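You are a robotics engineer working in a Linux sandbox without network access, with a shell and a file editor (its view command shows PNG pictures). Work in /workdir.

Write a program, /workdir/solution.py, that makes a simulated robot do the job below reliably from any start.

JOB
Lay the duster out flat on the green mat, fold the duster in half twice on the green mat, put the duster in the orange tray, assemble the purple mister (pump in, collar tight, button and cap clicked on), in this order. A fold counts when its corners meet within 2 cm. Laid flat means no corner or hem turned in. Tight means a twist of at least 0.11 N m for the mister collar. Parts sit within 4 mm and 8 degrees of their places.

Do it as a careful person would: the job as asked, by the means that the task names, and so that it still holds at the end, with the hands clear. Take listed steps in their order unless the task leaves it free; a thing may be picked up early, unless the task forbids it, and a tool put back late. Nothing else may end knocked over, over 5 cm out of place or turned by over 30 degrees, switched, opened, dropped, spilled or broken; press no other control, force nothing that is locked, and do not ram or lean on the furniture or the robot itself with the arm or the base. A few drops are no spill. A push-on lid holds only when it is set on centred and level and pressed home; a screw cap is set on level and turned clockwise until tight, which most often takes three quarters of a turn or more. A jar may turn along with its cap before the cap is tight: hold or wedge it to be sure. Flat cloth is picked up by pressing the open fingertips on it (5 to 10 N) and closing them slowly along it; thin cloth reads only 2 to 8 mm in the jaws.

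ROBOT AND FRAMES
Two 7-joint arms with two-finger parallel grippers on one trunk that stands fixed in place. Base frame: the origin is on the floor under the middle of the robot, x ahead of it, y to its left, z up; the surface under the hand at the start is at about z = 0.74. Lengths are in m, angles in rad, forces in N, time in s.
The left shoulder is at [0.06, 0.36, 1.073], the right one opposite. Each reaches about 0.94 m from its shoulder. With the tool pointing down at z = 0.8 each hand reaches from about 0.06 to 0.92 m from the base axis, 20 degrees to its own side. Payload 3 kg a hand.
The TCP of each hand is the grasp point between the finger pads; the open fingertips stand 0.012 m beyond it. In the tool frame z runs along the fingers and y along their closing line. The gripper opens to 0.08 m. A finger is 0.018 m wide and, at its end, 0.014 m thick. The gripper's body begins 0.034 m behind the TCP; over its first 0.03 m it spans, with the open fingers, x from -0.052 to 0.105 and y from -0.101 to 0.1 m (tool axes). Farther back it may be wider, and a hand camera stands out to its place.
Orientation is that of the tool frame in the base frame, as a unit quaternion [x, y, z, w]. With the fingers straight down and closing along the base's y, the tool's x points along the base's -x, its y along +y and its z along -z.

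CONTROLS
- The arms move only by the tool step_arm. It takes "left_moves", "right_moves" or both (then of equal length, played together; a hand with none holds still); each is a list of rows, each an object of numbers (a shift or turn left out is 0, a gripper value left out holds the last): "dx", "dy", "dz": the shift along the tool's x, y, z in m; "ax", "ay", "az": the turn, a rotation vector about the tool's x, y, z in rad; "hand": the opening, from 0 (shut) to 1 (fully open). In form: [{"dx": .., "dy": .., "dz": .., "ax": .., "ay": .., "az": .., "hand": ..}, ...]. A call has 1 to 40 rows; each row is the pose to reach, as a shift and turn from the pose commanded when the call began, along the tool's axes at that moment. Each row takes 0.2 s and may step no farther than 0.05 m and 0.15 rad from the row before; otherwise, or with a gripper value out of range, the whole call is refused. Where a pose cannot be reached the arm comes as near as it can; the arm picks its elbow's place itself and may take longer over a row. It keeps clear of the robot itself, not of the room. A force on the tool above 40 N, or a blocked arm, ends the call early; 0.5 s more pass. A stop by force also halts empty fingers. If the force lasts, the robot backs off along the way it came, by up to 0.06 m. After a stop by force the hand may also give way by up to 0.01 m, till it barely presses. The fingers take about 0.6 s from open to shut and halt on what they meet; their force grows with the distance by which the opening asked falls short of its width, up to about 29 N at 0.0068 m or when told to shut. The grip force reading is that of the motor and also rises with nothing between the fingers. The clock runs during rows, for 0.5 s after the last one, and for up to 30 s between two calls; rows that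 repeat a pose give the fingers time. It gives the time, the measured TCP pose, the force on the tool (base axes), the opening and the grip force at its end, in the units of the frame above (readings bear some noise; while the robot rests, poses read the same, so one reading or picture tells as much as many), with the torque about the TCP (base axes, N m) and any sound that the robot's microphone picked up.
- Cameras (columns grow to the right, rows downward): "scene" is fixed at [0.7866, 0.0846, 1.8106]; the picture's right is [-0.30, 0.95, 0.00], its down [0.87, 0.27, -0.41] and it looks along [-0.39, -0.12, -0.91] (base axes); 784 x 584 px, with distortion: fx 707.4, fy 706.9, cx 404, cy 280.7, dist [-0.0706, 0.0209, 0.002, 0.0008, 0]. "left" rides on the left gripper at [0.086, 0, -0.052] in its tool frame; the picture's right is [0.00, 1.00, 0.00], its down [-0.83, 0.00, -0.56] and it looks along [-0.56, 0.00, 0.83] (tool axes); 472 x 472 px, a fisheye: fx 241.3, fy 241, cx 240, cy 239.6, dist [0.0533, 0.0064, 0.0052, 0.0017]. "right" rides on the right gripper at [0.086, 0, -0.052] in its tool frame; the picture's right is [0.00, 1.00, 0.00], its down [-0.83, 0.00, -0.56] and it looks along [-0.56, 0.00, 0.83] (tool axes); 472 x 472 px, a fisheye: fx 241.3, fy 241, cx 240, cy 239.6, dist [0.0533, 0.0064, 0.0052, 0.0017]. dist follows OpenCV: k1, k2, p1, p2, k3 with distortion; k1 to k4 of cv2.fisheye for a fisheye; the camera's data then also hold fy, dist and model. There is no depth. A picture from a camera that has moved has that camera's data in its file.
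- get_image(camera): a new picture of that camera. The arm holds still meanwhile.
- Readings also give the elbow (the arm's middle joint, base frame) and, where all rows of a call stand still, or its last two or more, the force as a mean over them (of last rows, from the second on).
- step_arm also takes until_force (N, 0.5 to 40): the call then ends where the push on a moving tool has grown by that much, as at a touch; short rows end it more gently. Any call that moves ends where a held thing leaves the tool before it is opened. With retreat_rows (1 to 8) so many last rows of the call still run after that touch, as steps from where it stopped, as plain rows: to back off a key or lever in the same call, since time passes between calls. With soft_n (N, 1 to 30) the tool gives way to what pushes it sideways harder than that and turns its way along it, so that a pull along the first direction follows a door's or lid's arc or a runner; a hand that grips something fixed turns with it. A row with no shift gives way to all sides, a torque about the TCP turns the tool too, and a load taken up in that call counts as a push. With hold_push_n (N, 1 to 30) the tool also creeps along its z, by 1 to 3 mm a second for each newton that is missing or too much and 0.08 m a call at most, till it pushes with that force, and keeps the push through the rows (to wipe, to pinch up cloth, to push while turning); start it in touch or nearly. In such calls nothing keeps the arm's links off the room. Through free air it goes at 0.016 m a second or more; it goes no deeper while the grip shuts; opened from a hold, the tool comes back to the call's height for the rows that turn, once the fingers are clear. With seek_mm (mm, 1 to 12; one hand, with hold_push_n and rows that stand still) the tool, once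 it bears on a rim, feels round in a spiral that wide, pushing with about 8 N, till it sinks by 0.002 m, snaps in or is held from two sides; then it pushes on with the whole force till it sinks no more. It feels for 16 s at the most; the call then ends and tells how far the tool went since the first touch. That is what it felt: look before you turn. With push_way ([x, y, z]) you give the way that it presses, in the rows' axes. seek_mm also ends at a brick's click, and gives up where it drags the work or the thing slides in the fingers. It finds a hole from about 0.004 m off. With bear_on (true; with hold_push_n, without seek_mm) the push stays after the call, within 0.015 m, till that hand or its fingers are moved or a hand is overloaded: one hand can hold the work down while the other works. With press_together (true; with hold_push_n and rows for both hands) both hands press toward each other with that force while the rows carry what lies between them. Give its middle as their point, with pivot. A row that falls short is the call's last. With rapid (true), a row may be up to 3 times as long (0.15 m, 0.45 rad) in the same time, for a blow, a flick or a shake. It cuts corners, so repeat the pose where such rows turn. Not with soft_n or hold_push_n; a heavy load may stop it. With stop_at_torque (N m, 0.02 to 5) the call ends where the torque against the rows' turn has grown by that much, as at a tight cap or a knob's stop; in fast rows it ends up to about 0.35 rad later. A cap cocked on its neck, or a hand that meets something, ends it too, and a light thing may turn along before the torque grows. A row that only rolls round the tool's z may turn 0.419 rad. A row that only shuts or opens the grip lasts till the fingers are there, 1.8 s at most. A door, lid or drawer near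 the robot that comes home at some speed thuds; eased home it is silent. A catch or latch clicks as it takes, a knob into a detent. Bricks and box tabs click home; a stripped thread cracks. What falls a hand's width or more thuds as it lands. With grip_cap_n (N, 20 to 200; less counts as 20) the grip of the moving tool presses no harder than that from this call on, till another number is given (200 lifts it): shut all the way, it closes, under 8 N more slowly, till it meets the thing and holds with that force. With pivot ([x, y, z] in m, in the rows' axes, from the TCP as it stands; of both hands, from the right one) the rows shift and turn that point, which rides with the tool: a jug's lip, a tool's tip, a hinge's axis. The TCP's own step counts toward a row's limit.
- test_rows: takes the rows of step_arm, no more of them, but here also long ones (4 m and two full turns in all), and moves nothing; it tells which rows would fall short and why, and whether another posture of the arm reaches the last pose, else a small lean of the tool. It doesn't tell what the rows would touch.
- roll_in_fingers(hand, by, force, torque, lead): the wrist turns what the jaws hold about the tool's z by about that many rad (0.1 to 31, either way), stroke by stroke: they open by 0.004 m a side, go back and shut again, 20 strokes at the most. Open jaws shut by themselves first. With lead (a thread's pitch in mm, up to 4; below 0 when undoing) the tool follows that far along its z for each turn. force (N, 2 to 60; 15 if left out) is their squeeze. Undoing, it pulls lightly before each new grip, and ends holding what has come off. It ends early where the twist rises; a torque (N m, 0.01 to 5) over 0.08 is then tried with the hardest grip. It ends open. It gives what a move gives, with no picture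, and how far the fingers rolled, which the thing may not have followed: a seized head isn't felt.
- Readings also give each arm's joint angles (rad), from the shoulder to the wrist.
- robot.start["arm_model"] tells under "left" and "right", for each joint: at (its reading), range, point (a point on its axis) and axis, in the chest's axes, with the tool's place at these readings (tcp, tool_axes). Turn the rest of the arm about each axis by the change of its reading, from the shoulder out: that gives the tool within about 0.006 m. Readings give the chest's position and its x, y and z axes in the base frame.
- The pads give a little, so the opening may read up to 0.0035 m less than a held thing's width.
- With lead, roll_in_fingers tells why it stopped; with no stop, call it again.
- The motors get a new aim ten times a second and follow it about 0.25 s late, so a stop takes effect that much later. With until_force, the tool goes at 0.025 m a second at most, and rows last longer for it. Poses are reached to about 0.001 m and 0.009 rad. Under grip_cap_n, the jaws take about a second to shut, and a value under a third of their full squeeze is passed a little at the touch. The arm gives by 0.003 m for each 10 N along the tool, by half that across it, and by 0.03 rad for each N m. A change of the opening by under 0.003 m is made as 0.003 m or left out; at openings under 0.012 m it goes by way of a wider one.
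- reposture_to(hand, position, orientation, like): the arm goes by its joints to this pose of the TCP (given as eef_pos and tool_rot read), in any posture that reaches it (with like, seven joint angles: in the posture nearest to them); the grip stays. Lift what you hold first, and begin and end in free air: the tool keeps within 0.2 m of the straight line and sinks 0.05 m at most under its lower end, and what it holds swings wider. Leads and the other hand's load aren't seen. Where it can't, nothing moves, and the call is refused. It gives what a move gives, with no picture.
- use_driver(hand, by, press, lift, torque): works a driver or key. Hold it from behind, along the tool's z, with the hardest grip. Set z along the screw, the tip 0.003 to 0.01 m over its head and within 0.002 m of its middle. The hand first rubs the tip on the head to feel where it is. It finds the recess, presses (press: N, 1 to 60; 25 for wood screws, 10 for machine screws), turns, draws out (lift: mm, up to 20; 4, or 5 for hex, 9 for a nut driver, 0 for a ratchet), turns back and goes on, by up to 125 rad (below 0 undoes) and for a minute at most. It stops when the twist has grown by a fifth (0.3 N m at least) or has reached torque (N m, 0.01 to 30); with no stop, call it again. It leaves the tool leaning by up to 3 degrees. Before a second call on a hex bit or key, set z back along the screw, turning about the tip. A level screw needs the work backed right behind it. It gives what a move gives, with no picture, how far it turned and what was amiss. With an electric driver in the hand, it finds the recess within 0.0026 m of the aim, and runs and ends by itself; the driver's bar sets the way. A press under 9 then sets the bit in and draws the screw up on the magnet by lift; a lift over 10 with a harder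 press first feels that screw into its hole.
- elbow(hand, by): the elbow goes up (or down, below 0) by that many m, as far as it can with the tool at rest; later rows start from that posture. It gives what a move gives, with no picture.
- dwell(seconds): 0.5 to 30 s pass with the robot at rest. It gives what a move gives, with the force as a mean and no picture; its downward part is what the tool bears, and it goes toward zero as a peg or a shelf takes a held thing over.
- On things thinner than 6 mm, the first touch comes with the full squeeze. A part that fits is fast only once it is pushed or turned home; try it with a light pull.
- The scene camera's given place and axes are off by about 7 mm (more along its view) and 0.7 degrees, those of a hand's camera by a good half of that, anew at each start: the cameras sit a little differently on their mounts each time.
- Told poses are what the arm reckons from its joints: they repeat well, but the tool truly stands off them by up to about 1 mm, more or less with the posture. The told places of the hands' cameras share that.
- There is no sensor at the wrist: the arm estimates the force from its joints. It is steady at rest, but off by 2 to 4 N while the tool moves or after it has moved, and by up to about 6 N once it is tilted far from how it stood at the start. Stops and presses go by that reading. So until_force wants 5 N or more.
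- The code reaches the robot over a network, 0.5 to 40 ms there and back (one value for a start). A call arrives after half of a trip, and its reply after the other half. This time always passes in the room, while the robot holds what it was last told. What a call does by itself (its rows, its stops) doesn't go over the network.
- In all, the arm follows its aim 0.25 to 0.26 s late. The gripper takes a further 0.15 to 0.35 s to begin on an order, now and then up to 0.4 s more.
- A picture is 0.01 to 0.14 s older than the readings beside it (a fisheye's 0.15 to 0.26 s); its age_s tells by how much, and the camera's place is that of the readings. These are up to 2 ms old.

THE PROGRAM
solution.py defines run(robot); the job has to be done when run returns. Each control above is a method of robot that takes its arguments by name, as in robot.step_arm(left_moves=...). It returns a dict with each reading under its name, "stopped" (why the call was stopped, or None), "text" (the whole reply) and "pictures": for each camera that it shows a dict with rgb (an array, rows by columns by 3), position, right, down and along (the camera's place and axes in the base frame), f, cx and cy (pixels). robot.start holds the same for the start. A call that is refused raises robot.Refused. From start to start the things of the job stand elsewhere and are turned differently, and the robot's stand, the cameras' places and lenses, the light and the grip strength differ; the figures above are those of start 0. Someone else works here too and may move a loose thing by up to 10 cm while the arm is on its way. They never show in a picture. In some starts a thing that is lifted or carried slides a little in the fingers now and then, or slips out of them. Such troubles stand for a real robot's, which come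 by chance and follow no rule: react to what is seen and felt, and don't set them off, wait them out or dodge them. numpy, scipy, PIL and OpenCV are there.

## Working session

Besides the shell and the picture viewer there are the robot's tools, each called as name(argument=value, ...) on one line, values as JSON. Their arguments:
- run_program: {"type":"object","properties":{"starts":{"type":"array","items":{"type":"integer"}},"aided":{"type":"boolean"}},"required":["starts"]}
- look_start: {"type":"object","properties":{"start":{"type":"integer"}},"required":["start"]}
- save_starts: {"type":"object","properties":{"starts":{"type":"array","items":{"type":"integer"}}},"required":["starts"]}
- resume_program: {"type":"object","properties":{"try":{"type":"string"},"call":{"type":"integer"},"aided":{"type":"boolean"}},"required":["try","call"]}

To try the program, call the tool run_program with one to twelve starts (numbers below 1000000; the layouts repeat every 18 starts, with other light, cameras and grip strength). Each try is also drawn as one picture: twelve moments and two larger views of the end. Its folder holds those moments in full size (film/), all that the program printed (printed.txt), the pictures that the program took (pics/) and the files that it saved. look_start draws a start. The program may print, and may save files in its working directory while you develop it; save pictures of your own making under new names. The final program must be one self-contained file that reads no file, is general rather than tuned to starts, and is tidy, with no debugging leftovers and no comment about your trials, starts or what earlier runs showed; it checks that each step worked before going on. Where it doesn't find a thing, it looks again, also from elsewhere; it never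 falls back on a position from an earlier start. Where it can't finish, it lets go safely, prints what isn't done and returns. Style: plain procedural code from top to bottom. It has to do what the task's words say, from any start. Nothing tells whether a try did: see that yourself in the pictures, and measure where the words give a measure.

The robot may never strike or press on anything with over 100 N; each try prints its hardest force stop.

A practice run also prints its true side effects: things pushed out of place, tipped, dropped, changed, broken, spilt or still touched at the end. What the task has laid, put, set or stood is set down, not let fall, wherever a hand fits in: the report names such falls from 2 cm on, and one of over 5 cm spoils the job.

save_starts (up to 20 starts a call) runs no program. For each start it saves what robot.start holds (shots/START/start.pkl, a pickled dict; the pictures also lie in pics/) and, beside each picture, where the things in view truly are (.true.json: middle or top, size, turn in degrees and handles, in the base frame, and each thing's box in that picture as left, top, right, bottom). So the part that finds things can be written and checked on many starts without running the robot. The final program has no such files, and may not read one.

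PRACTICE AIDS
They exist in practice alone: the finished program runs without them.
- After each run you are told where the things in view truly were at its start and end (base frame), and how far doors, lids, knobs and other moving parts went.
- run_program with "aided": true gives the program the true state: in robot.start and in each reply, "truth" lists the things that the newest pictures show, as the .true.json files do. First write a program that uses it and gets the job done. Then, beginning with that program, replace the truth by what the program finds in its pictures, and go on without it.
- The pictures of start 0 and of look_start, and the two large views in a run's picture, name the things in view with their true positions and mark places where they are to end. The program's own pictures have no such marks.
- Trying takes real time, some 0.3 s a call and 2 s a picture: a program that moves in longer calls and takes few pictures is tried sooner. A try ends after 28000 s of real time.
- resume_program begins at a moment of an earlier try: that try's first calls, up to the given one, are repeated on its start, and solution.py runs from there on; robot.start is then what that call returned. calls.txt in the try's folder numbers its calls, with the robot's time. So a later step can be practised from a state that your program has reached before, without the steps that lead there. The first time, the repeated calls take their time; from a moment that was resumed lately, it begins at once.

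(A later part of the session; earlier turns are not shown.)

```bash
cd /workdir && ls && wc -l src/*.py dev/*.py | tail -60
```

```text
dev
pics
runs
shots
solution.py
src
start0
v
     9 dev/e19.py
    31 dev/e2.py
    19 dev/e20.py
    23 dev/e21.py
    16 dev/e22.py
    20 dev/e23.py
    37 dev/e3.py
    10 dev/e4.py
    14 dev/e5.py
    52 dev/e6.py
    26 dev/e7.py
    34 dev/e8.py
    42 dev/e9.py
    32 dev/k1.py
     6 dev/k2.py
    11 dev/k3.py
    19 dev/m1.py
    21 dev/m2.py
    15 dev/m3.py
    16 dev/m4.py
     8 dev/m5.py
    20 dev/m6.py
    23 dev/m7.py
     7 dev/m8.py
    26 dev/mh.py
    16 dev/mont.py
    15 dev/off.py
   245 dev/old50.py
   322 dev/old70.py
    10 dev/ov.py
     7 dev/own.py
    16 dev/raw.py
     6 dev/show.py
    17 dev/side.py
    18 dev/sumc.py
    21 dev/t1.py
    14 dev/t10.py
    12 dev/t11.py
    10 dev/t12.py
     6 dev/t13.py
    14 dev/t14.py
    10 dev/t15.py
    33 dev/t16.py
    24 dev/t17.py
    12 dev/t18.py
    16 dev/t19.py
    11 dev/t2.py
    18 dev/t20.py
     7 dev/t21.py
    11 dev/t3.py
    12 dev/t4.py
    10 dev/t5.py
    14 dev/t6.py
     8 dev/t7.py
    23 dev/t8.py
    19 dev/t9.py
     3 dev/tell.py
    28 dev/tops.py
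    39 dev/x.py
  3763 total
```

```bash
cd /workdir && cat dev/devhead.py dev/build.py dev/show.py && cat src/0*.py src/10_motion.py
```

```text
import time, pickle, os, sys
def log(*a):
    with open('log.txt', 'a') as f: print(*a, file=f)
def truth(name):
    d = [x for x in now.get('truth', []) if x['name'] == name]
    return d[0] if d else None
def log_call(control, arguments, reply, started):
    now['calls'] = now.get('calls', 0) + 1
    with open('moves.pkl', 'ab') as f: pickle.dump((control, arguments, {k: v for k, v in reply.items() if k.startswith(('left_', 'right_', 'time', 'stopped'))}), f)
    if control == 'get_image':
        log(f"#{now['calls']} image {arguments['camera']} -> p{now.get('npic', 0) + 1:03d}"); return
    hs = [h for h in HANDS if h + '_moves' in arguments or arguments.get('hand') == h]
    opts = {k: v for k, v in arguments.items() if not k.endswith('_moves') and k != 'rapid'}
    n = max([len(v) for k, v in arguments.items() if k.endswith('_moves')] + [0])
    s = f"#{now['calls']} t={now['time']:.1f} ({time.time() - started:.0f}s) {control if control != 'step_arm' else ''} n{n} {opts or ''}"
    for h in hs:
        s += f" {h[0].upper()} {np.round(tool(h)[:3], 4).tolist()} {np.round(tool(h)[3:], 2).tolist()} F{now[h + '_force']} w{opening(h)} J{np.round(now[h + '_joint angles'], 1).tolist()}"
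    extra = [l for l in reply['text'].split('\n') if not l.startswith(('time', 'left_', 'right_', 'chest', 'left joints', 'right joints', 'truth'))]
    log(s, ('| ' + ' '.join(extra)[:260]) if extra else '')
def keep_picture(shot):
    now['npic'] = now.get('npic', 0) + 1
    pickle.dump(dict(shot, truth=now.get('truth'), mat=now.get('mat'), mount=now.get('mount'), cream=now.get('cream'), call=now['calls']), open(f"p{now['npic']:03d}.pkl", 'wb'))
def begin(robot):
    now.clear(); now.update({k: v for k, v in robot.start.items() if k != 'pictures'}, robot=robot)
def start_number():
    return int(os.getcwd().split('start')[-1])
def restore(run, n):
    p = pickle.load(open(f'/workdir/runs/{run}/p{n:03d}.pkl', 'rb')); now['mat'] = p['mat']; now['mount'] = p['mount']
    get_cream(run, p)
def get_cream(run, p):
    if p.get('cream'): now['cream'] = p['cream']; return
    if now.get('cream_of') == run.split('_')[1]: return
    import glob
    for r in [run] + [os.path.basename(d) for d in sorted(glob.glob('/workdir/runs/*_' + run.split('_')[1]))[::-1]]:
        if not os.path.exists(f'/workdir/runs/{r}/p008.pkl'): continue
        ps = [pickle.load(open(f'/workdir/runs/{r}/p{n:03d}.pkl', 'rb')) for n in range(1, 9)]
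        if ps[0].get('mount') is None and [q['camera'][0] for q in ps] == list('rrrrllll'):
            measure_table_colour(ps); now['cream_of'] = run.split('_')[1]; return
import sys, glob, re
final = '--final' in sys.argv
extra = [a for a in sys.argv[1:] if not a.startswith('--')]
s = ''.join(open(f).read() for f in sorted(glob.glob('/workdir/src/*.py')))
if final:
    s = ''.join(l for l in s.splitlines(True) if not l.rstrip().endswith('#dev'))
else:
    s = open('/workdir/dev/devhead.py').read() + s + ''.join(open(f).read() for f in extra)
s = s.rstrip() + '\n'
compile(s, 'solution.py', 'exec')
open('/workdir/solution.py', 'w').write(s)
print('built', len(s.splitlines()), 'lines')
def show(v,tag='flat?'):
    if v is None: log('LOOK',now['npic'],tag,'call',now['calls'],'t',now['time'],0); return
    log('LOOK',now['npic'],tag,'call',now['calls'],'t',now['time'],round(cloth_area(v)/0.09,3),[(int(e['length']*1000),int(e['stray']*1000)) for e in cloth_edges(v)],truth('duster'))
def gaps(way):
    c=np.array(truth('duster')['own_corners']); m=c.mean(0)
    return 'along',((c-m)[:,:2]@heading(way)*1000).round(),'across',((c-m)[:,:2]@heading(way+np.pi/2)*1000).round(),'max',round(1000*max(np.linalg.norm(a-b) for a in c for b in c))
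import cv2
import numpy as np
from scipy import ndimage
from scipy.optimize import least_squares
from scipy.spatial.transform import Rotation

cv2.setNumThreads(1)

TABLE = 0.74
TIP = 0.012                     # the fingertips stand this far beyond the TCP
FULL_OPEN = 0.08
HANDS = ("left", "right")
SIDE = {"left": 1.0, "right": -1.0}
SHOULDER = {"left": np.array([0.06, 0.36, 1.073]), "right": np.array([0.06, -0.36, 1.073])}
DOWN = np.diag([-1.0, 1.0, -1.0])
UP = np.array([0.0, 0.0, 1.0])

now = {}                        # the robot, its latest readings and what has been measured so far


# ---------------------------------------------------------------- poses
# A pose is [x, y, z, yaw, lean_x, lean_y]: the tool points down, is turned by yaw about the vertical
# (its camera then lies toward yaw + pi) and is leaned by a level rotation vector.

def unit(v):
    v = np.asarray(v, float)
    return v / (np.linalg.norm(v) + 1e-12)


def heading(angle):
    return np.array([np.cos(angle), np.sin(angle)])


def bearing(v):
    return float(np.arctan2(v[1], v[0]))


def wrap(angle):
    return (angle + np.pi) % (2 * np.pi) - np.pi


def turned(vector):
    return Rotation.from_rotvec(vector).as_matrix()


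def pose(xy, z, yaw, pitch=0.0, roll=0.0):
    """A positive pitch raises the hand's camera."""
    lean = pitch * heading(yaw + np.pi / 2) - roll * heading(yaw)
    return np.array([xy[0], xy[1], z, yaw, lean[0], lean[1]])


def shifted(q, by):
    return q + np.r_[by, np.zeros(6 - len(by))]


def axes(q):
    return turned([q[4], q[5], 0.0]) @ turned([0.0, 0.0, q[3]]) @ DOWN


def middle_yaw(hand, q):
    """The yaw at which the last joint is in the middle of its range."""
    wrist = q[:3] - 0.207 * axes(q)[:, 2]
    return bearing(wrist - SHOULDER[hand]) - SIDE[hand] * 0.9


def unwound(hand, q):
    """The same pose with the yaw counted so that the wrist can turn to it."""
    middle = middle_yaw(hand, q)
    return np.r_[q[:3], middle + wrap(q[3] - middle), q[4:]]


def pose_of(hand, point, matrix):
    swing = np.cross(-UP, matrix[:, 2])
    lean = unit(swing) * np.arctan2(np.linalg.norm(swing), -matrix[2, 2])
    upright = turned(-lean) @ matrix @ DOWN
    return unwound(hand, np.r_[point, bearing(upright[:, 0]), lean[:2]])


def tool(hand):
    return pose_of(hand, np.array(now[hand + "_eef_pos"]), Rotation.from_quat(now[hand + "_tool_rot"]).as_matrix())


def stretch(hand, q):
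    """The distance from the shoulder to the wrist."""
    along = axes(q)[:, 2]
    back = SHOULDER[hand] - (q[:3] - 0.207 * along)
    return float(np.linalg.norm(back - 0.088 * unit(back - along * (back @ along))))


def can_reach(hand, q):
    return 0.24 < stretch(hand, q) < 0.705 and abs(wrap(q[3] - middle_yaw(hand, q))) < 2.35


def leaned_to_reach(hand, q):
    """The pose, with the fingers leaning outward as far as the arm needs to get there."""
    out = unit((q[:3] - SHOULDER[hand])[:2])
    for lean in np.arange(0.0, 1.1, 0.02):
        trial = shifted(q, [0, 0, 0, 0, lean * out[1], -lean * out[0]])
        if stretch(hand, trial) < 0.69:
            break
    return trial


def arm_frames(hand, joints):
    """A point on each joint's axis, these axes, and the tool's place and axes."""
    model = now["arm_model"][hand]
    matrix, shift = np.array(now["chest axes"], float).T, np.array(now["chest position"], float)
    points, spins = np.array(model["point"]), np.array(model["axis"])
    steps = turned(spins * (joints - model["at"])[:, None])
    for i, step in enumerate(steps):
        point = points[i].copy()
        points[i], spins[i] = shift + matrix @ point, matrix @ spins[i]
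        shift, matrix = shift + matrix @ (point - step @ point), matrix @ step
    return points, spins, shift + matrix @ model["tcp"], matrix @ np.array(model["tool_axes"]).T


def posture(hand, q):
    """Joint angles for the pose, with the elbow up and no joint near its end; None if there are none."""
    low, high = np.array(now["arm_model"][hand]["range"]).T
    joints = np.array([0.5, 0.1, 0.0, 2.0, 0.0, 1.05, -0.4])
    start = pose_of(hand, *arm_frames(hand, joints)[2:])
    for share in np.r_[np.linspace(0.07, 1.0, 14), np.ones(26)]:
        aim = start + (unwound(hand, q) - start) * share
        points, spins, place, matrix = arm_frames(hand, joints)
        error = np.r_[aim[:3] - place, Rotation.from_matrix(axes(aim) @ matrix.T).as_rotvec()]
        jacobian = np.r_[np.cross(spins, place - points).T, spins.T]
        inverse = jacobian.T @ np.linalg.inv(jacobian @ jacobian.T + 2e-4 * np.eye(6))
        spare = np.linalg.svd(jacobian)[2][-1]
        pull = -0.5 * ((2 * joints - low - high) / (high - low)) ** 9 - 0.3 * joints * [0, 0, 1, 0, 0, 0, 0]
        change = inverse @ error + spare * (spare @ pull)
        joints = np.clip(joints + change / max(1.0, 2 * np.abs(change).max()), low + 0.04, high - 0.04)
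    return joints if np.linalg.norm(error[:3]) < 0.002 and np.linalg.norm(error[3:]) < 0.01 else None


# ---------------------------------------------------------------- moving

def order(control, **arguments):
    started = time.time()  #dev
    reply = getattr(now["robot"], control)(**arguments)
    now.update({name: value for name, value in reply.items() if name != "pictures"})
    log_call(control, arguments, reply, started)  #dev
    return reply


def opening(hand):
    return now[hand + "_gripper_width"]


def row_to(start, goal, width=None):
    back = axes(start).T
    change = np.r_[back @ (goal[:3] - start[:3]), Rotation.from_matrix(back @ axes(goal)).as_rotvec()]
    row = dict(zip(("dx", "dy", "dz", "ax", "ay", "az"), map(float, change)))
    if width is not None:
        row["hand"] = float(np.clip(width / FULL_OPEN, 0.0, 1.0))
    return row


def follow(paths, step=0.08, turn=0.3, widths=None, rest=0, **options):
    """Move the hands together through their lists of poses. Returns why they were stopped, or None."""
    widths = widths or {}
    last = {hand: tool(hand) for hand in paths}
    track = []
    for goals in zip(*paths.values()):
        goals = dict(zip(paths, goals))
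        count = max(max(np.linalg.norm((goals[h] - last[h])[:3]) / step, np.linalg.norm((goals[h] - last[h])[3:]) / turn)
                    for h in paths)
        count = max(1, int(np.ceil(count - 0.02)))
        track += [{h: last[h] + (goals[h] - last[h]) * (i + 1) / count for h in paths} for i in range(count)]
        last = goals
    track += [last] * rest
    if step > 0.048 or turn > 0.145:
        options["rapid"] = True
    while track:
        start = {hand: tool(hand) for hand in paths}
        count = 1
        while count < min(40, len(track)) and all(np.linalg.norm((track[count][h] - start[h])[3:]) < 3.0 for h in paths):
            count += 1
        rows = {h + "_moves": [row_to(start[h], goals[h], widths.get(h)) for goals in track[:count]] for h in paths}
        aim, track = track[count - 1], track[count:]
        if order("step_arm", **rows, **options)["stopped"]:
            return now["stopped"]
        if any(np.linalg.norm(gap[:3]) > 0.02 or np.linalg.norm(gap[3:]) > 0.1 for gap in (tool(h) - aim[h] for h in paths)):
            return "out of reach"
    return None


def move(hand, *goals, width=None, **options):
    return follow({hand: list(goals)}, widths={hand: width}, **options)


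def creep(hand, *goals, step=0.03, **options):
    return move(hand, *goals, step=step, turn=0.14, **options)


def set_jaws(widths, rows=1, **options):
    moves = {hand + "_moves": [{"hand": float(np.clip(width / FULL_OPEN, 0.0, 1.0))}] * rows for hand, width in widths.items()}
    return order("step_arm", **moves, **options)


def swing(hand, q):
    """Go to a pose through free air, and into a good posture for it."""
    joints = posture(hand, q)
    try:
        if joints is not None:
            return order("reposture_to", hand=hand, position=q[:3].tolist(), like=joints.tolist(),
                         orientation=Rotation.from_matrix(axes(q)).as_quat().tolist())["stopped"]
    except now["robot"].Refused as error:
        log("REFUSED", hand, q.round(3), joints.round(2), error)  #dev
        pass
    log("NO POSTURE", hand, q.round(3), joints)  #dev
    return move(hand, unwound(hand, q))


def raised(hand, q, height):
    return leaned_to_reach(hand, np.r_[q[:2], height, q[3:]]) if q[2] < height - 0.005 else q


def travel(goals, height=0.98, widths=None, **options):
    """Up to a safe height, across, and down to the goals."""
    far = {hand: q for hand, q in goals.items() if np.abs((unwound(hand, q) - tool(hand)) * [10, 10, 0, 1, 1, 1]).max() > 0.1}
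    low = {hand: [raised(hand, tool(hand), height)] for hand in far if tool(hand)[2] < height - 0.005}
    stop = follow(low) if low else None
    if all(tool(hand)[2] > min(0.9, height - 0.01) for hand in low):
        stop = None
    for hand, goal in far.items():
        stop = stop or swing(hand, raised(hand, goal, height))
    return stop or follow({hand: [unwound(hand, goal)] for hand, goal in goals.items()}, widths=widths, **options)


def parking(hand):
    return pose([0.40, SIDE[hand] * 0.42 + now.get("mat", [0.0, 0.1])[1]], 1.08, 0.0)

cat: 'src/0*.py': No such file or directory
```

```bash
cd /workdir && cat src/15_hand.py src/20_camera.py src/30_mat.py src/40_cloth_see.py
```

```text
# ---------------------------------------------------------------- the hand's shape, in the tool frame

def block(x, y, z):
    lines = [np.linspace(low, high, int(np.ceil((high - low) / 0.009)) + 1) for low, high in (x, y, z)]
    grid = np.stack(np.meshgrid(*lines, indexing="ij"), -1)
    shell = np.ones(grid.shape[:3], bool)
    shell[1:-1, 1:-1, 1:-1] = False
    return grid[shell]


BODY = np.concatenate([block((-0.021, 0.021), (-0.102, 0.102), (-0.07, -0.034)),
                       block((-0.032, 0.032), (-0.102, 0.102), (-0.105, -0.07)),
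                       block((-0.053, -0.028), (-0.017, 0.017), (-0.078, -0.038)),
                       block((0.073, 0.109), (-0.016, 0.016), (-0.08, -0.044)),
                       block((0.03, 0.073), (-0.012, 0.012), (-0.1, -0.06)),
                       block((-0.045, 0.045), (-0.045, 0.045), (-0.2, -0.105)),
                       block((-0.07, -0.03), (-0.07, -0.03), (-0.14, -0.1))])
FINGER = np.array([[x, share * np.interp(z, [-0.034, 0.0, TIP], [0.026, 0.016, 0.014]), z]
                   for x in (-0.0095, -0.003, 0.003, 0.0095) for share in (0.0, 0.33, 0.67, 1.0)
                   for z in np.linspace(-0.034, TIP, 9)])


def body_points(q):
    return q[:3] + BODY @ axes(q).T


def finger_points(q, width):
    one = FINGER + [0.0, width / 2, 0.0]
    return q[:3] + np.concatenate([one, one * [1, -1, 1]]) @ axes(q).T


# ---------------------------------------------------------------- cameras

def picture(camera):
    shot = dict(order("get_image", camera=camera)["pictures"][camera], camera=camera)
    if camera in HANDS:
        shot["opening"] = opening(camera)
        shot["holding"] = now[camera + "_finger_force"] > 8
        shot["tool"] = tool(camera)
    keep_picture(shot)  #dev
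    return shot


def viewpoint(shot, mount=None):
    """The camera's place and its axes (as rows), with the measured error of its mount taken out."""
    if mount is None:
        mount = now.get("mount", {}).get(shot["camera"], np.zeros(6))
    u, _, v = np.linalg.svd(np.array([shot["right"], shot["down"], shot["along"]], float))
    return shot["position"] + mount[:3] @ u @ v, turned(mount[3:]) @ u @ v


def fisheye_angle(angle, k):
    square = angle * angle
    return angle * (1 + square * (k[0] + square * (k[1] + square * (k[2] + square * k[3]))))


def project(shot, points, mount=None):
    place, rows = viewpoint(shot, mount)
    local = (np.asarray(points, float) - place) @ rows.T
    radius = np.hypot(local[..., 0], local[..., 1]) + 1e-12
    scale = fisheye_angle(np.arctan2(radius, local[..., 2]), shot["dist"]) / radius
    return np.stack([shot["f"] * scale * local[..., 0] + shot["cx"], shot["fy"] * scale * local[..., 1] + shot["cy"]], -1)


def rays(shot, pixels, mount=None):
    flat = (np.asarray(pixels, float) - [shot["cx"], shot["cy"]]) / [shot["f"], shot["fy"]]
    radius = np.linalg.norm(flat, axis=-1) + 1e-12
    table = np.linspace(0.0, 1.6, 400)
    angle = np.interp(radius, fisheye_angle(table, shot["dist"]), table)
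    local = np.concatenate([flat * (np.sin(angle) / radius)[..., None], np.cos(angle)[..., None]], -1)
    return local @ viewpoint(shot, mount)[1]


def on_level(shot, pixels, z, mount=None):
    place, way = viewpoint(shot, mount)[0], rays(shot, pixels, mount)
    return place + way * ((z - place[2]) / np.minimum(way[..., 2], -1e-3))[..., None]


def in_sight(shot, pixels):
    """Which pixels lie inside the lens's circle and are not covered by the hand's own body or fingers."""
    x, y = (pixels[..., 0] - shot["cx"]), (pixels[..., 1] - shot["cy"])
    size = shot["rgb"].shape
    inside = (np.abs(pixels - [size[1] / 2, size[0] / 2]) < np.array([size[1], size[0]]) / 2 - 3).all(-1)
    x, y = x / shot["f"], y / shot["fy"]
    gap = 8.6 * shot["opening"] / 2
    finger = (y > 0.21) & (np.abs(x) > gap + (0.1 if shot.get("holding") else -0.06)) & (np.abs(x) < gap + 0.22 + 0.85 * (y - 0.21))
    return inside & (np.hypot(x, y) < 1.12) & (y < 0.62 - 0.16 * x * x) & ~finger


def sample(image, pixels):
    flat = np.asarray(pixels, np.float32).reshape(-1, pixels.shape[-2], 2)
    values = cv2.remap(image, flat[..., 0], flat[..., 1], cv2.INTER_LINEAR, borderMode=cv2.BORDER_REPLICATE)
    return values.reshape(pixels.shape[:-1] + image.shape[2:])


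def top_view(shot, centre, half, z, cell=0.001):
    """The picture laid out on a level: rows run along x and columns along y."""
    line = np.arange(-half + cell / 2, half, cell)
    x, y = np.meshgrid(centre[0] + line, centre[1] + line, indexing="ij")
    pixels = project(shot, np.stack([x, y, np.full_like(x, z)], -1))
    return {"rgb": sample(shot["rgb"].astype(np.float32), pixels), "seen": in_sight(shot, pixels),
            "origin": np.array([x[0, 0], y[0, 0]]), "cell": cell}


def to_world(view, cells):
    """From (column, row) of a top view to (x, y)."""
    return view["origin"] + np.asarray(cells, float)[..., ::-1] * view["cell"]


def to_cells(view, points):
    return ((np.asarray(points, float)[..., :2] - view["origin"]) / view["cell"])[..., ::-1]


def tints(rgb, blur=1.0):
    """Redness and blueness against green, and brightness, all as logarithms."""
    logs = np.log(cv2.GaussianBlur(rgb.astype(np.float32), (0, 0), blur) + 4.0)
    return logs[..., 0] - logs[..., 1], logs[..., 2] - logs[..., 1], logs.mean(-1)


def disc(radius):
    return cv2.getStructuringElement(cv2.MORPH_ELLIPSE, (2 * radius + 1, 2 * radius + 1))


def opened(mask, radius):
    return cv2.morphologyEx(mask.astype(np.uint8), cv2.MORPH_OPEN, disc(radius)) > 0


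def closed(mask, radius):
    return cv2.morphologyEx(mask.astype(np.uint8), cv2.MORPH_CLOSE, disc(radius)) > 0


def grown(mask, radius):
    return cv2.dilate(mask.astype(np.uint8), disc(radius)) > 0


def patches(mask, least=1):
    """The connected parts of a mask, the largest first."""
    count, labels, stats, _ = cv2.connectedComponentsWithStats(mask.astype(np.uint8))
    ranked = sorted(range(1, count), key=lambda i: -stats[i, cv2.CC_STAT_AREA])
    return [labels == i for i in ranked[:12] if stats[i, cv2.CC_STAT_AREA] >= least]


def outline(mask):
    found = cv2.findContours(mask.astype(np.uint8), cv2.RETR_EXTERNAL, cv2.CHAIN_APPROX_NONE)[0]
    return max(found, key=len)[:, 0].astype(np.float32)


def view_pose(hand, xy, height, yaw=0.0, pitch=0.35, ahead=0.0):
    """The pose that puts the hand's camera at this height, over xy or so far short of it."""
    q = pose(np.asarray(xy)[:2] - ahead * heading(yaw), height, yaw, pitch)
    return leaned_to_reach(hand, shifted(q, -axes(q) @ [0.086, 0.0, -0.052]))


def look_from(hand, q):
    travel({hand: q}, widths={hand: FULL_OPEN}, rest=1)
    return picture(hand)


# ---------------------------------------------------------------- the mat, and the cameras' mounts
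# The mat is [x, y, yaw, half its side].

MAT_TOP = TABLE + 0.003
MAT_HALF = 0.195


def rough_mat(shots):
    green = None
    for shot in shots:
        view = top_view(shot, [0.6, 0.1], 0.6, MAT_TOP, 0.004)
        red, blue, _ = tints(view["rgb"])
        mask = opened((red < -0.35) & (blue < 0.02) & (blue > red) & view["seen"], 2)
        green = mask if green is None else green | mask
    for patch in patches(green, 2000):
        box = to_world(view, cv2.boxPoints(cv2.minAreaRect(outline(patch))))
        sides = np.linalg.norm(box - np.roll(box, 1, 0), axis=1)
        if np.abs(sides - 2 * MAT_HALF).max() < 0.05:
            return np.r_[box.mean(0), wrap(4 * bearing(box[1] - box[0])) / 4, MAT_HALF]
    return None


def mat_edge_pixels(shot, mat, mount, reach):
    """Where green gives way to the table in the picture: a list of pixels for each side of the mat."""
    found = []
    steps = np.linspace(-reach, reach, int(4 * reach) + 1)
    image = shot["rgb"].astype(np.float32)
    for side in range(4):
        out = heading(mat[2] + side * np.pi / 2)
        line = mat[:2] + mat[3] * out + np.outer(np.linspace(-0.17, 0.17, 50), [-out[1], out[0]])
        middle, beyond, beside = (project(shot, np.c_[line + by, np.full(len(line), MAT_TOP)], mount)
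                                  for by in (0.0, 0.002 * out, 0.002 * np.array([-out[1], out[0]])))
        along = (beside - middle) / np.linalg.norm(beside - middle, axis=1, keepdims=True)
        across = along[:, ::-1] * [1, -1]
        across *= np.sign((across * (beyond - middle)).sum(1))[:, None]
        probes = middle[:, None] + steps[None, :, None] * across[:, None]
        colours = sum(sample(image, probes + k * along[:, None]) for k in (-1.5, 0.0, 1.5)) / 3
        inner, outer = colours[:, :3].mean(1) + 4, colours[:, -3:].mean(1) + 4
        share = ((colours + 4 - inner[:, None]) * (outer - inner)[:, None]).sum(2) / (((outer - inner) ** 2).sum(1)[:, None] + 1)
        good = in_sight(shot, probes).all(1) & (inner[:, 0] < 0.75 * inner[:, 1]) & (outer[:, 0] > 1.5 * inner[:, 0])
        good &= (np.abs(np.log(outer[:, 0] / outer[:, 1])) < 0.2) & (np.abs(np.diff(share > 0.5, axis=1)).sum(1) == 1)
        pixels = []
        for i in np.flatnonzero(good):
            k = int(np.argmax(share[i] > 0.5))
            pixels.append(middle[i] + across[i] * np.interp(0.5, share[i, k - 1:k + 1], steps[k - 1:k + 1]) if k else middle[i])
        found.append(np.reshape(pixels, (-1, 2)))
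    return found


def fit_mat_and_mounts(shots, mat):
    """The mat's edges, seen from several poses, tell where it lies and how each camera truly sits on its hand."""
    def mount_of(values, shot):
        return values[4:10] if shot["camera"] == "left" else values[10:16]

    def misses(values):
        parts = [values[4:] / np.tile([0.004] * 3 + [0.007] * 3, 2), [(values[3] - MAT_HALF) / 0.001]]
        for shot, sides in zip(shots, edges):
            for side, pixels in enumerate(sides):
                if len(pixels):
                    out = heading(values[2] + side * np.pi / 2)
                    outside = (shot["position"][:2] - mat[:2]) @ out > MAT_HALF
                    points = on_level(shot, pixels, TABLE if outside else MAT_TOP, mount_of(values, shot))
                    sight = points - shot["position"]
                    slant = np.hypot(sight[:, :2] @ out, sight[:, 2]) / np.abs(sight[:, 2])
                    parts.append(((points[:, :2] - values[:2]) @ out - values[3]) / (0.003 * slant * np.linalg.norm(sight, axis=1)))
        return np.concatenate(parts)

    values = np.r_[mat, np.zeros(12)]
    for reach in (18, 8, 4):
        edges = [mat_edge_pixels(shot, values[:4], mount_of(values, shot), reach) for shot in shots]
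        fit = least_squares(misses, values, loss="soft_l1", x_scale=0.005, max_nfev=12)
        values = fit.x
    log("mat", values[:4].round(4), "mounts", values[4:10].round(4), values[10:].round(4), "points", [sum(map(len, e)) for e in edges], "rms", np.sqrt(np.mean(fit.fun ** 2)).round(2))  #dev
    now["mat"] = values[:4]
    now["mount"] = {"left": values[4:10], "right": values[10:]}


def measure_table_colour(shots):
    """Each camera has its own colour cast: note how it shows the table beside the mat."""
    found = {hand: [] for hand in HANDS}
    for shot in shots:
        pixels = np.stack(np.meshgrid(*map(np.arange, shot["rgb"].shape[1::-1])), -1)
        places = on_level(shot, pixels, TABLE)
        found[shot["camera"]].append(np.stack(tints(shot["rgb"], 0.7), -1)[on_mat(places, -0.018) & ~on_mat(places, -0.005) & in_sight(shot, pixels)])
    now["cream"] = {hand: np.median(np.concatenate(found[hand]), 0) for hand in HANDS}


def find_mat(start):
    shots = [dict(start["pictures"][hand], camera=hand, opening=opening(hand)) for hand in HANDS]
    for spot in ([0.55, 0.12], [0.65, 0.25], [0.5, -0.05], None):
        mat = rough_mat(shots)
        if mat is not None or spot is None:
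            break
        travel({"right": parking("right")})
        shots = [look_from("left", view_pose("left", spot, 1.2))]
    if mat is None:
        return False
    now["mat"] = mat
    shots = []
    for hand, other in (("right", "left"), ("left", "right")):
        travel({other: parking(other)})
        near = mat[:2] + ([-0.08, -0.08] if hand == "right" else [-0.03, 0.0])
        for height, yaw, pitch in ((0.99, 2.6, 0.45), (1.12, 1.4, 0.1), (0.95, 0.7, 0.6), (1.15, 0.0, 0.3)):
            shots.append(look_from(hand, view_pose(hand, near, height, -SIDE[hand] * yaw, pitch)))
    fit_mat_and_mounts(shots, mat)
    measure_table_colour(shots)
    return True


# ---------------------------------------------------------------- seeing the duster

def on_mat(points, margin=0.0):
    mat = now["mat"]
    offset = np.asarray(points)[..., :2] - mat[:2]
    return np.maximum(np.abs(offset @ heading(mat[2])), np.abs(offset @ heading(mat[2] + np.pi / 2))) < mat[3] - margin


def cell_places(view):
    return to_world(view, np.stack(np.meshgrid(*map(np.arange, view["seen"].shape[::-1])), -1))


def cloth_view(shot, centre=None, z=MAT_TOP + 0.002):
    """A top view with the duster's mask, or None where it isn't to be seen."""
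    view = top_view(shot, now["mat"][:2] if centre is None else centre, 0.29, z)
    red, blue, light = tints(view["rgb"])
    mat = on_mat(cell_places(view), 0.004) & view["seen"]
    green = mat & (red < -0.35)
    bare = np.median(red[green]) if green.sum() > 500 else -0.65
    dyed = opened((red > 0.3) & (blue > -0.2) & (blue < 0.25) & view["seen"], 1)
    woven = closed(dyed, 14)
    mask = opened(np.where(mat, (red > 0.55 * bare) & (blue < 0.3) & grown(dyed, 24), woven), 2)
    found = [p for p in patches(mask, 3000) if (p & dyed).sum() > 0.35 * p.sum()]
    if not found:
        return None
    view.update(mask=ndimage.binary_fill_holes(found[0]), red=red, light=light)
    return view


def cloth_rim(view):
    """The outline, counter-clockwise, with a point every millimetre."""
    rim = to_world(view, ndimage.gaussian_filter1d(outline(view["mask"]), 2.0, axis=0, mode="wrap"))
    rim = rim if cv2.contourArea(rim.astype(np.float32), True) > 0 else rim[::-1]
    run = np.r_[0.0, np.cumsum(np.linalg.norm(np.diff(rim, axis=0), axis=1))]
    return np.stack([np.interp(np.arange(0.0, run[-1], 0.001), run, rim[:, k]) for k in (0, 1)], 1)


def cloth_tips(view, most=99):
    """The outline's tips, counter-clockwise: where their two edges would meet, the ways along these, and the outline to the next tip.
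    Where there are too many, those are left out that add the least to the area between them."""
    rim = cloth_rim(view)
    ahead, behind = np.roll(rim, -35, 0) - rim, np.roll(rim, 35, 0) - rim
    angles = (np.arctan2(behind[:, 1], behind[:, 0]) - np.arctan2(ahead[:, 1], ahead[:, 0])) % (2 * np.pi)
    found = np.flatnonzero((angles == ndimage.minimum_filter1d(angles, 70, mode="wrap")) & (angles < 2.25))
    while len(found) > most:
        found = np.delete(found, np.argmax([cv2.contourArea(np.delete(rim[found], i, 0).astype(np.float32)) for i in range(len(found))]))
    tips = []
    for index, following in zip(found, np.r_[found[1:], found[:1] + len(rim)]):
        runs = [rim[(index + way * np.arange(14, 72)) % len(rim)] for way in (1, -1)]
        ways = [np.linalg.svd(run - run.mean(0), full_matrices=False)[2][0] for run in runs]
        ways = [way * np.sign(way @ (run[-1] - run[0])) for way, run in zip(ways, runs)]
        steps = np.linalg.lstsq(np.c_[ways[0], -ways[1]], runs[1].mean(0) - runs[0].mean(0), rcond=None)[0]
        meeting = runs[0].mean(0) + steps[0] * ways[0]
        blunt = np.linalg.norm(meeting - rim[index])
        tips.append({"at": meeting if blunt < 0.02 else rim[index], "end": rim[index], "ahead": ways[0], "behind": ways[1],
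                     "blunt": blunt, "angle": (bearing(ways[1]) - bearing(ways[0])) % (2 * np.pi), "edge": rim[np.arange(index, following) % len(rim)]})
    return tips


def is_corner(tip, leeway=1.0):
    return abs(tip["angle"] - np.pi / 2) < 0.3 * leeway and tip["blunt"] < 0.012 * leeway


def cloth_edges(view, most=99):
    """The edges from tip to tip: both tips, the length, how far the outline strays from it, and the way into the cloth."""
    tips = cloth_tips(view, most)
    edges = []
    for first, second in zip(tips, tips[1:] + tips[:1]):
        inward = bearing(second["at"] - first["at"]) + np.pi / 2
        edges.append({"tips": (first, second), "length": np.linalg.norm(second["at"] - first["at"]), "inward": wrap(inward),
                      "stray": np.abs((first["edge"] - first["at"]) @ heading(inward)).max()})
    return edges


def cloth_area(view):
    return view["mask"].sum() * view["cell"] ** 2
```

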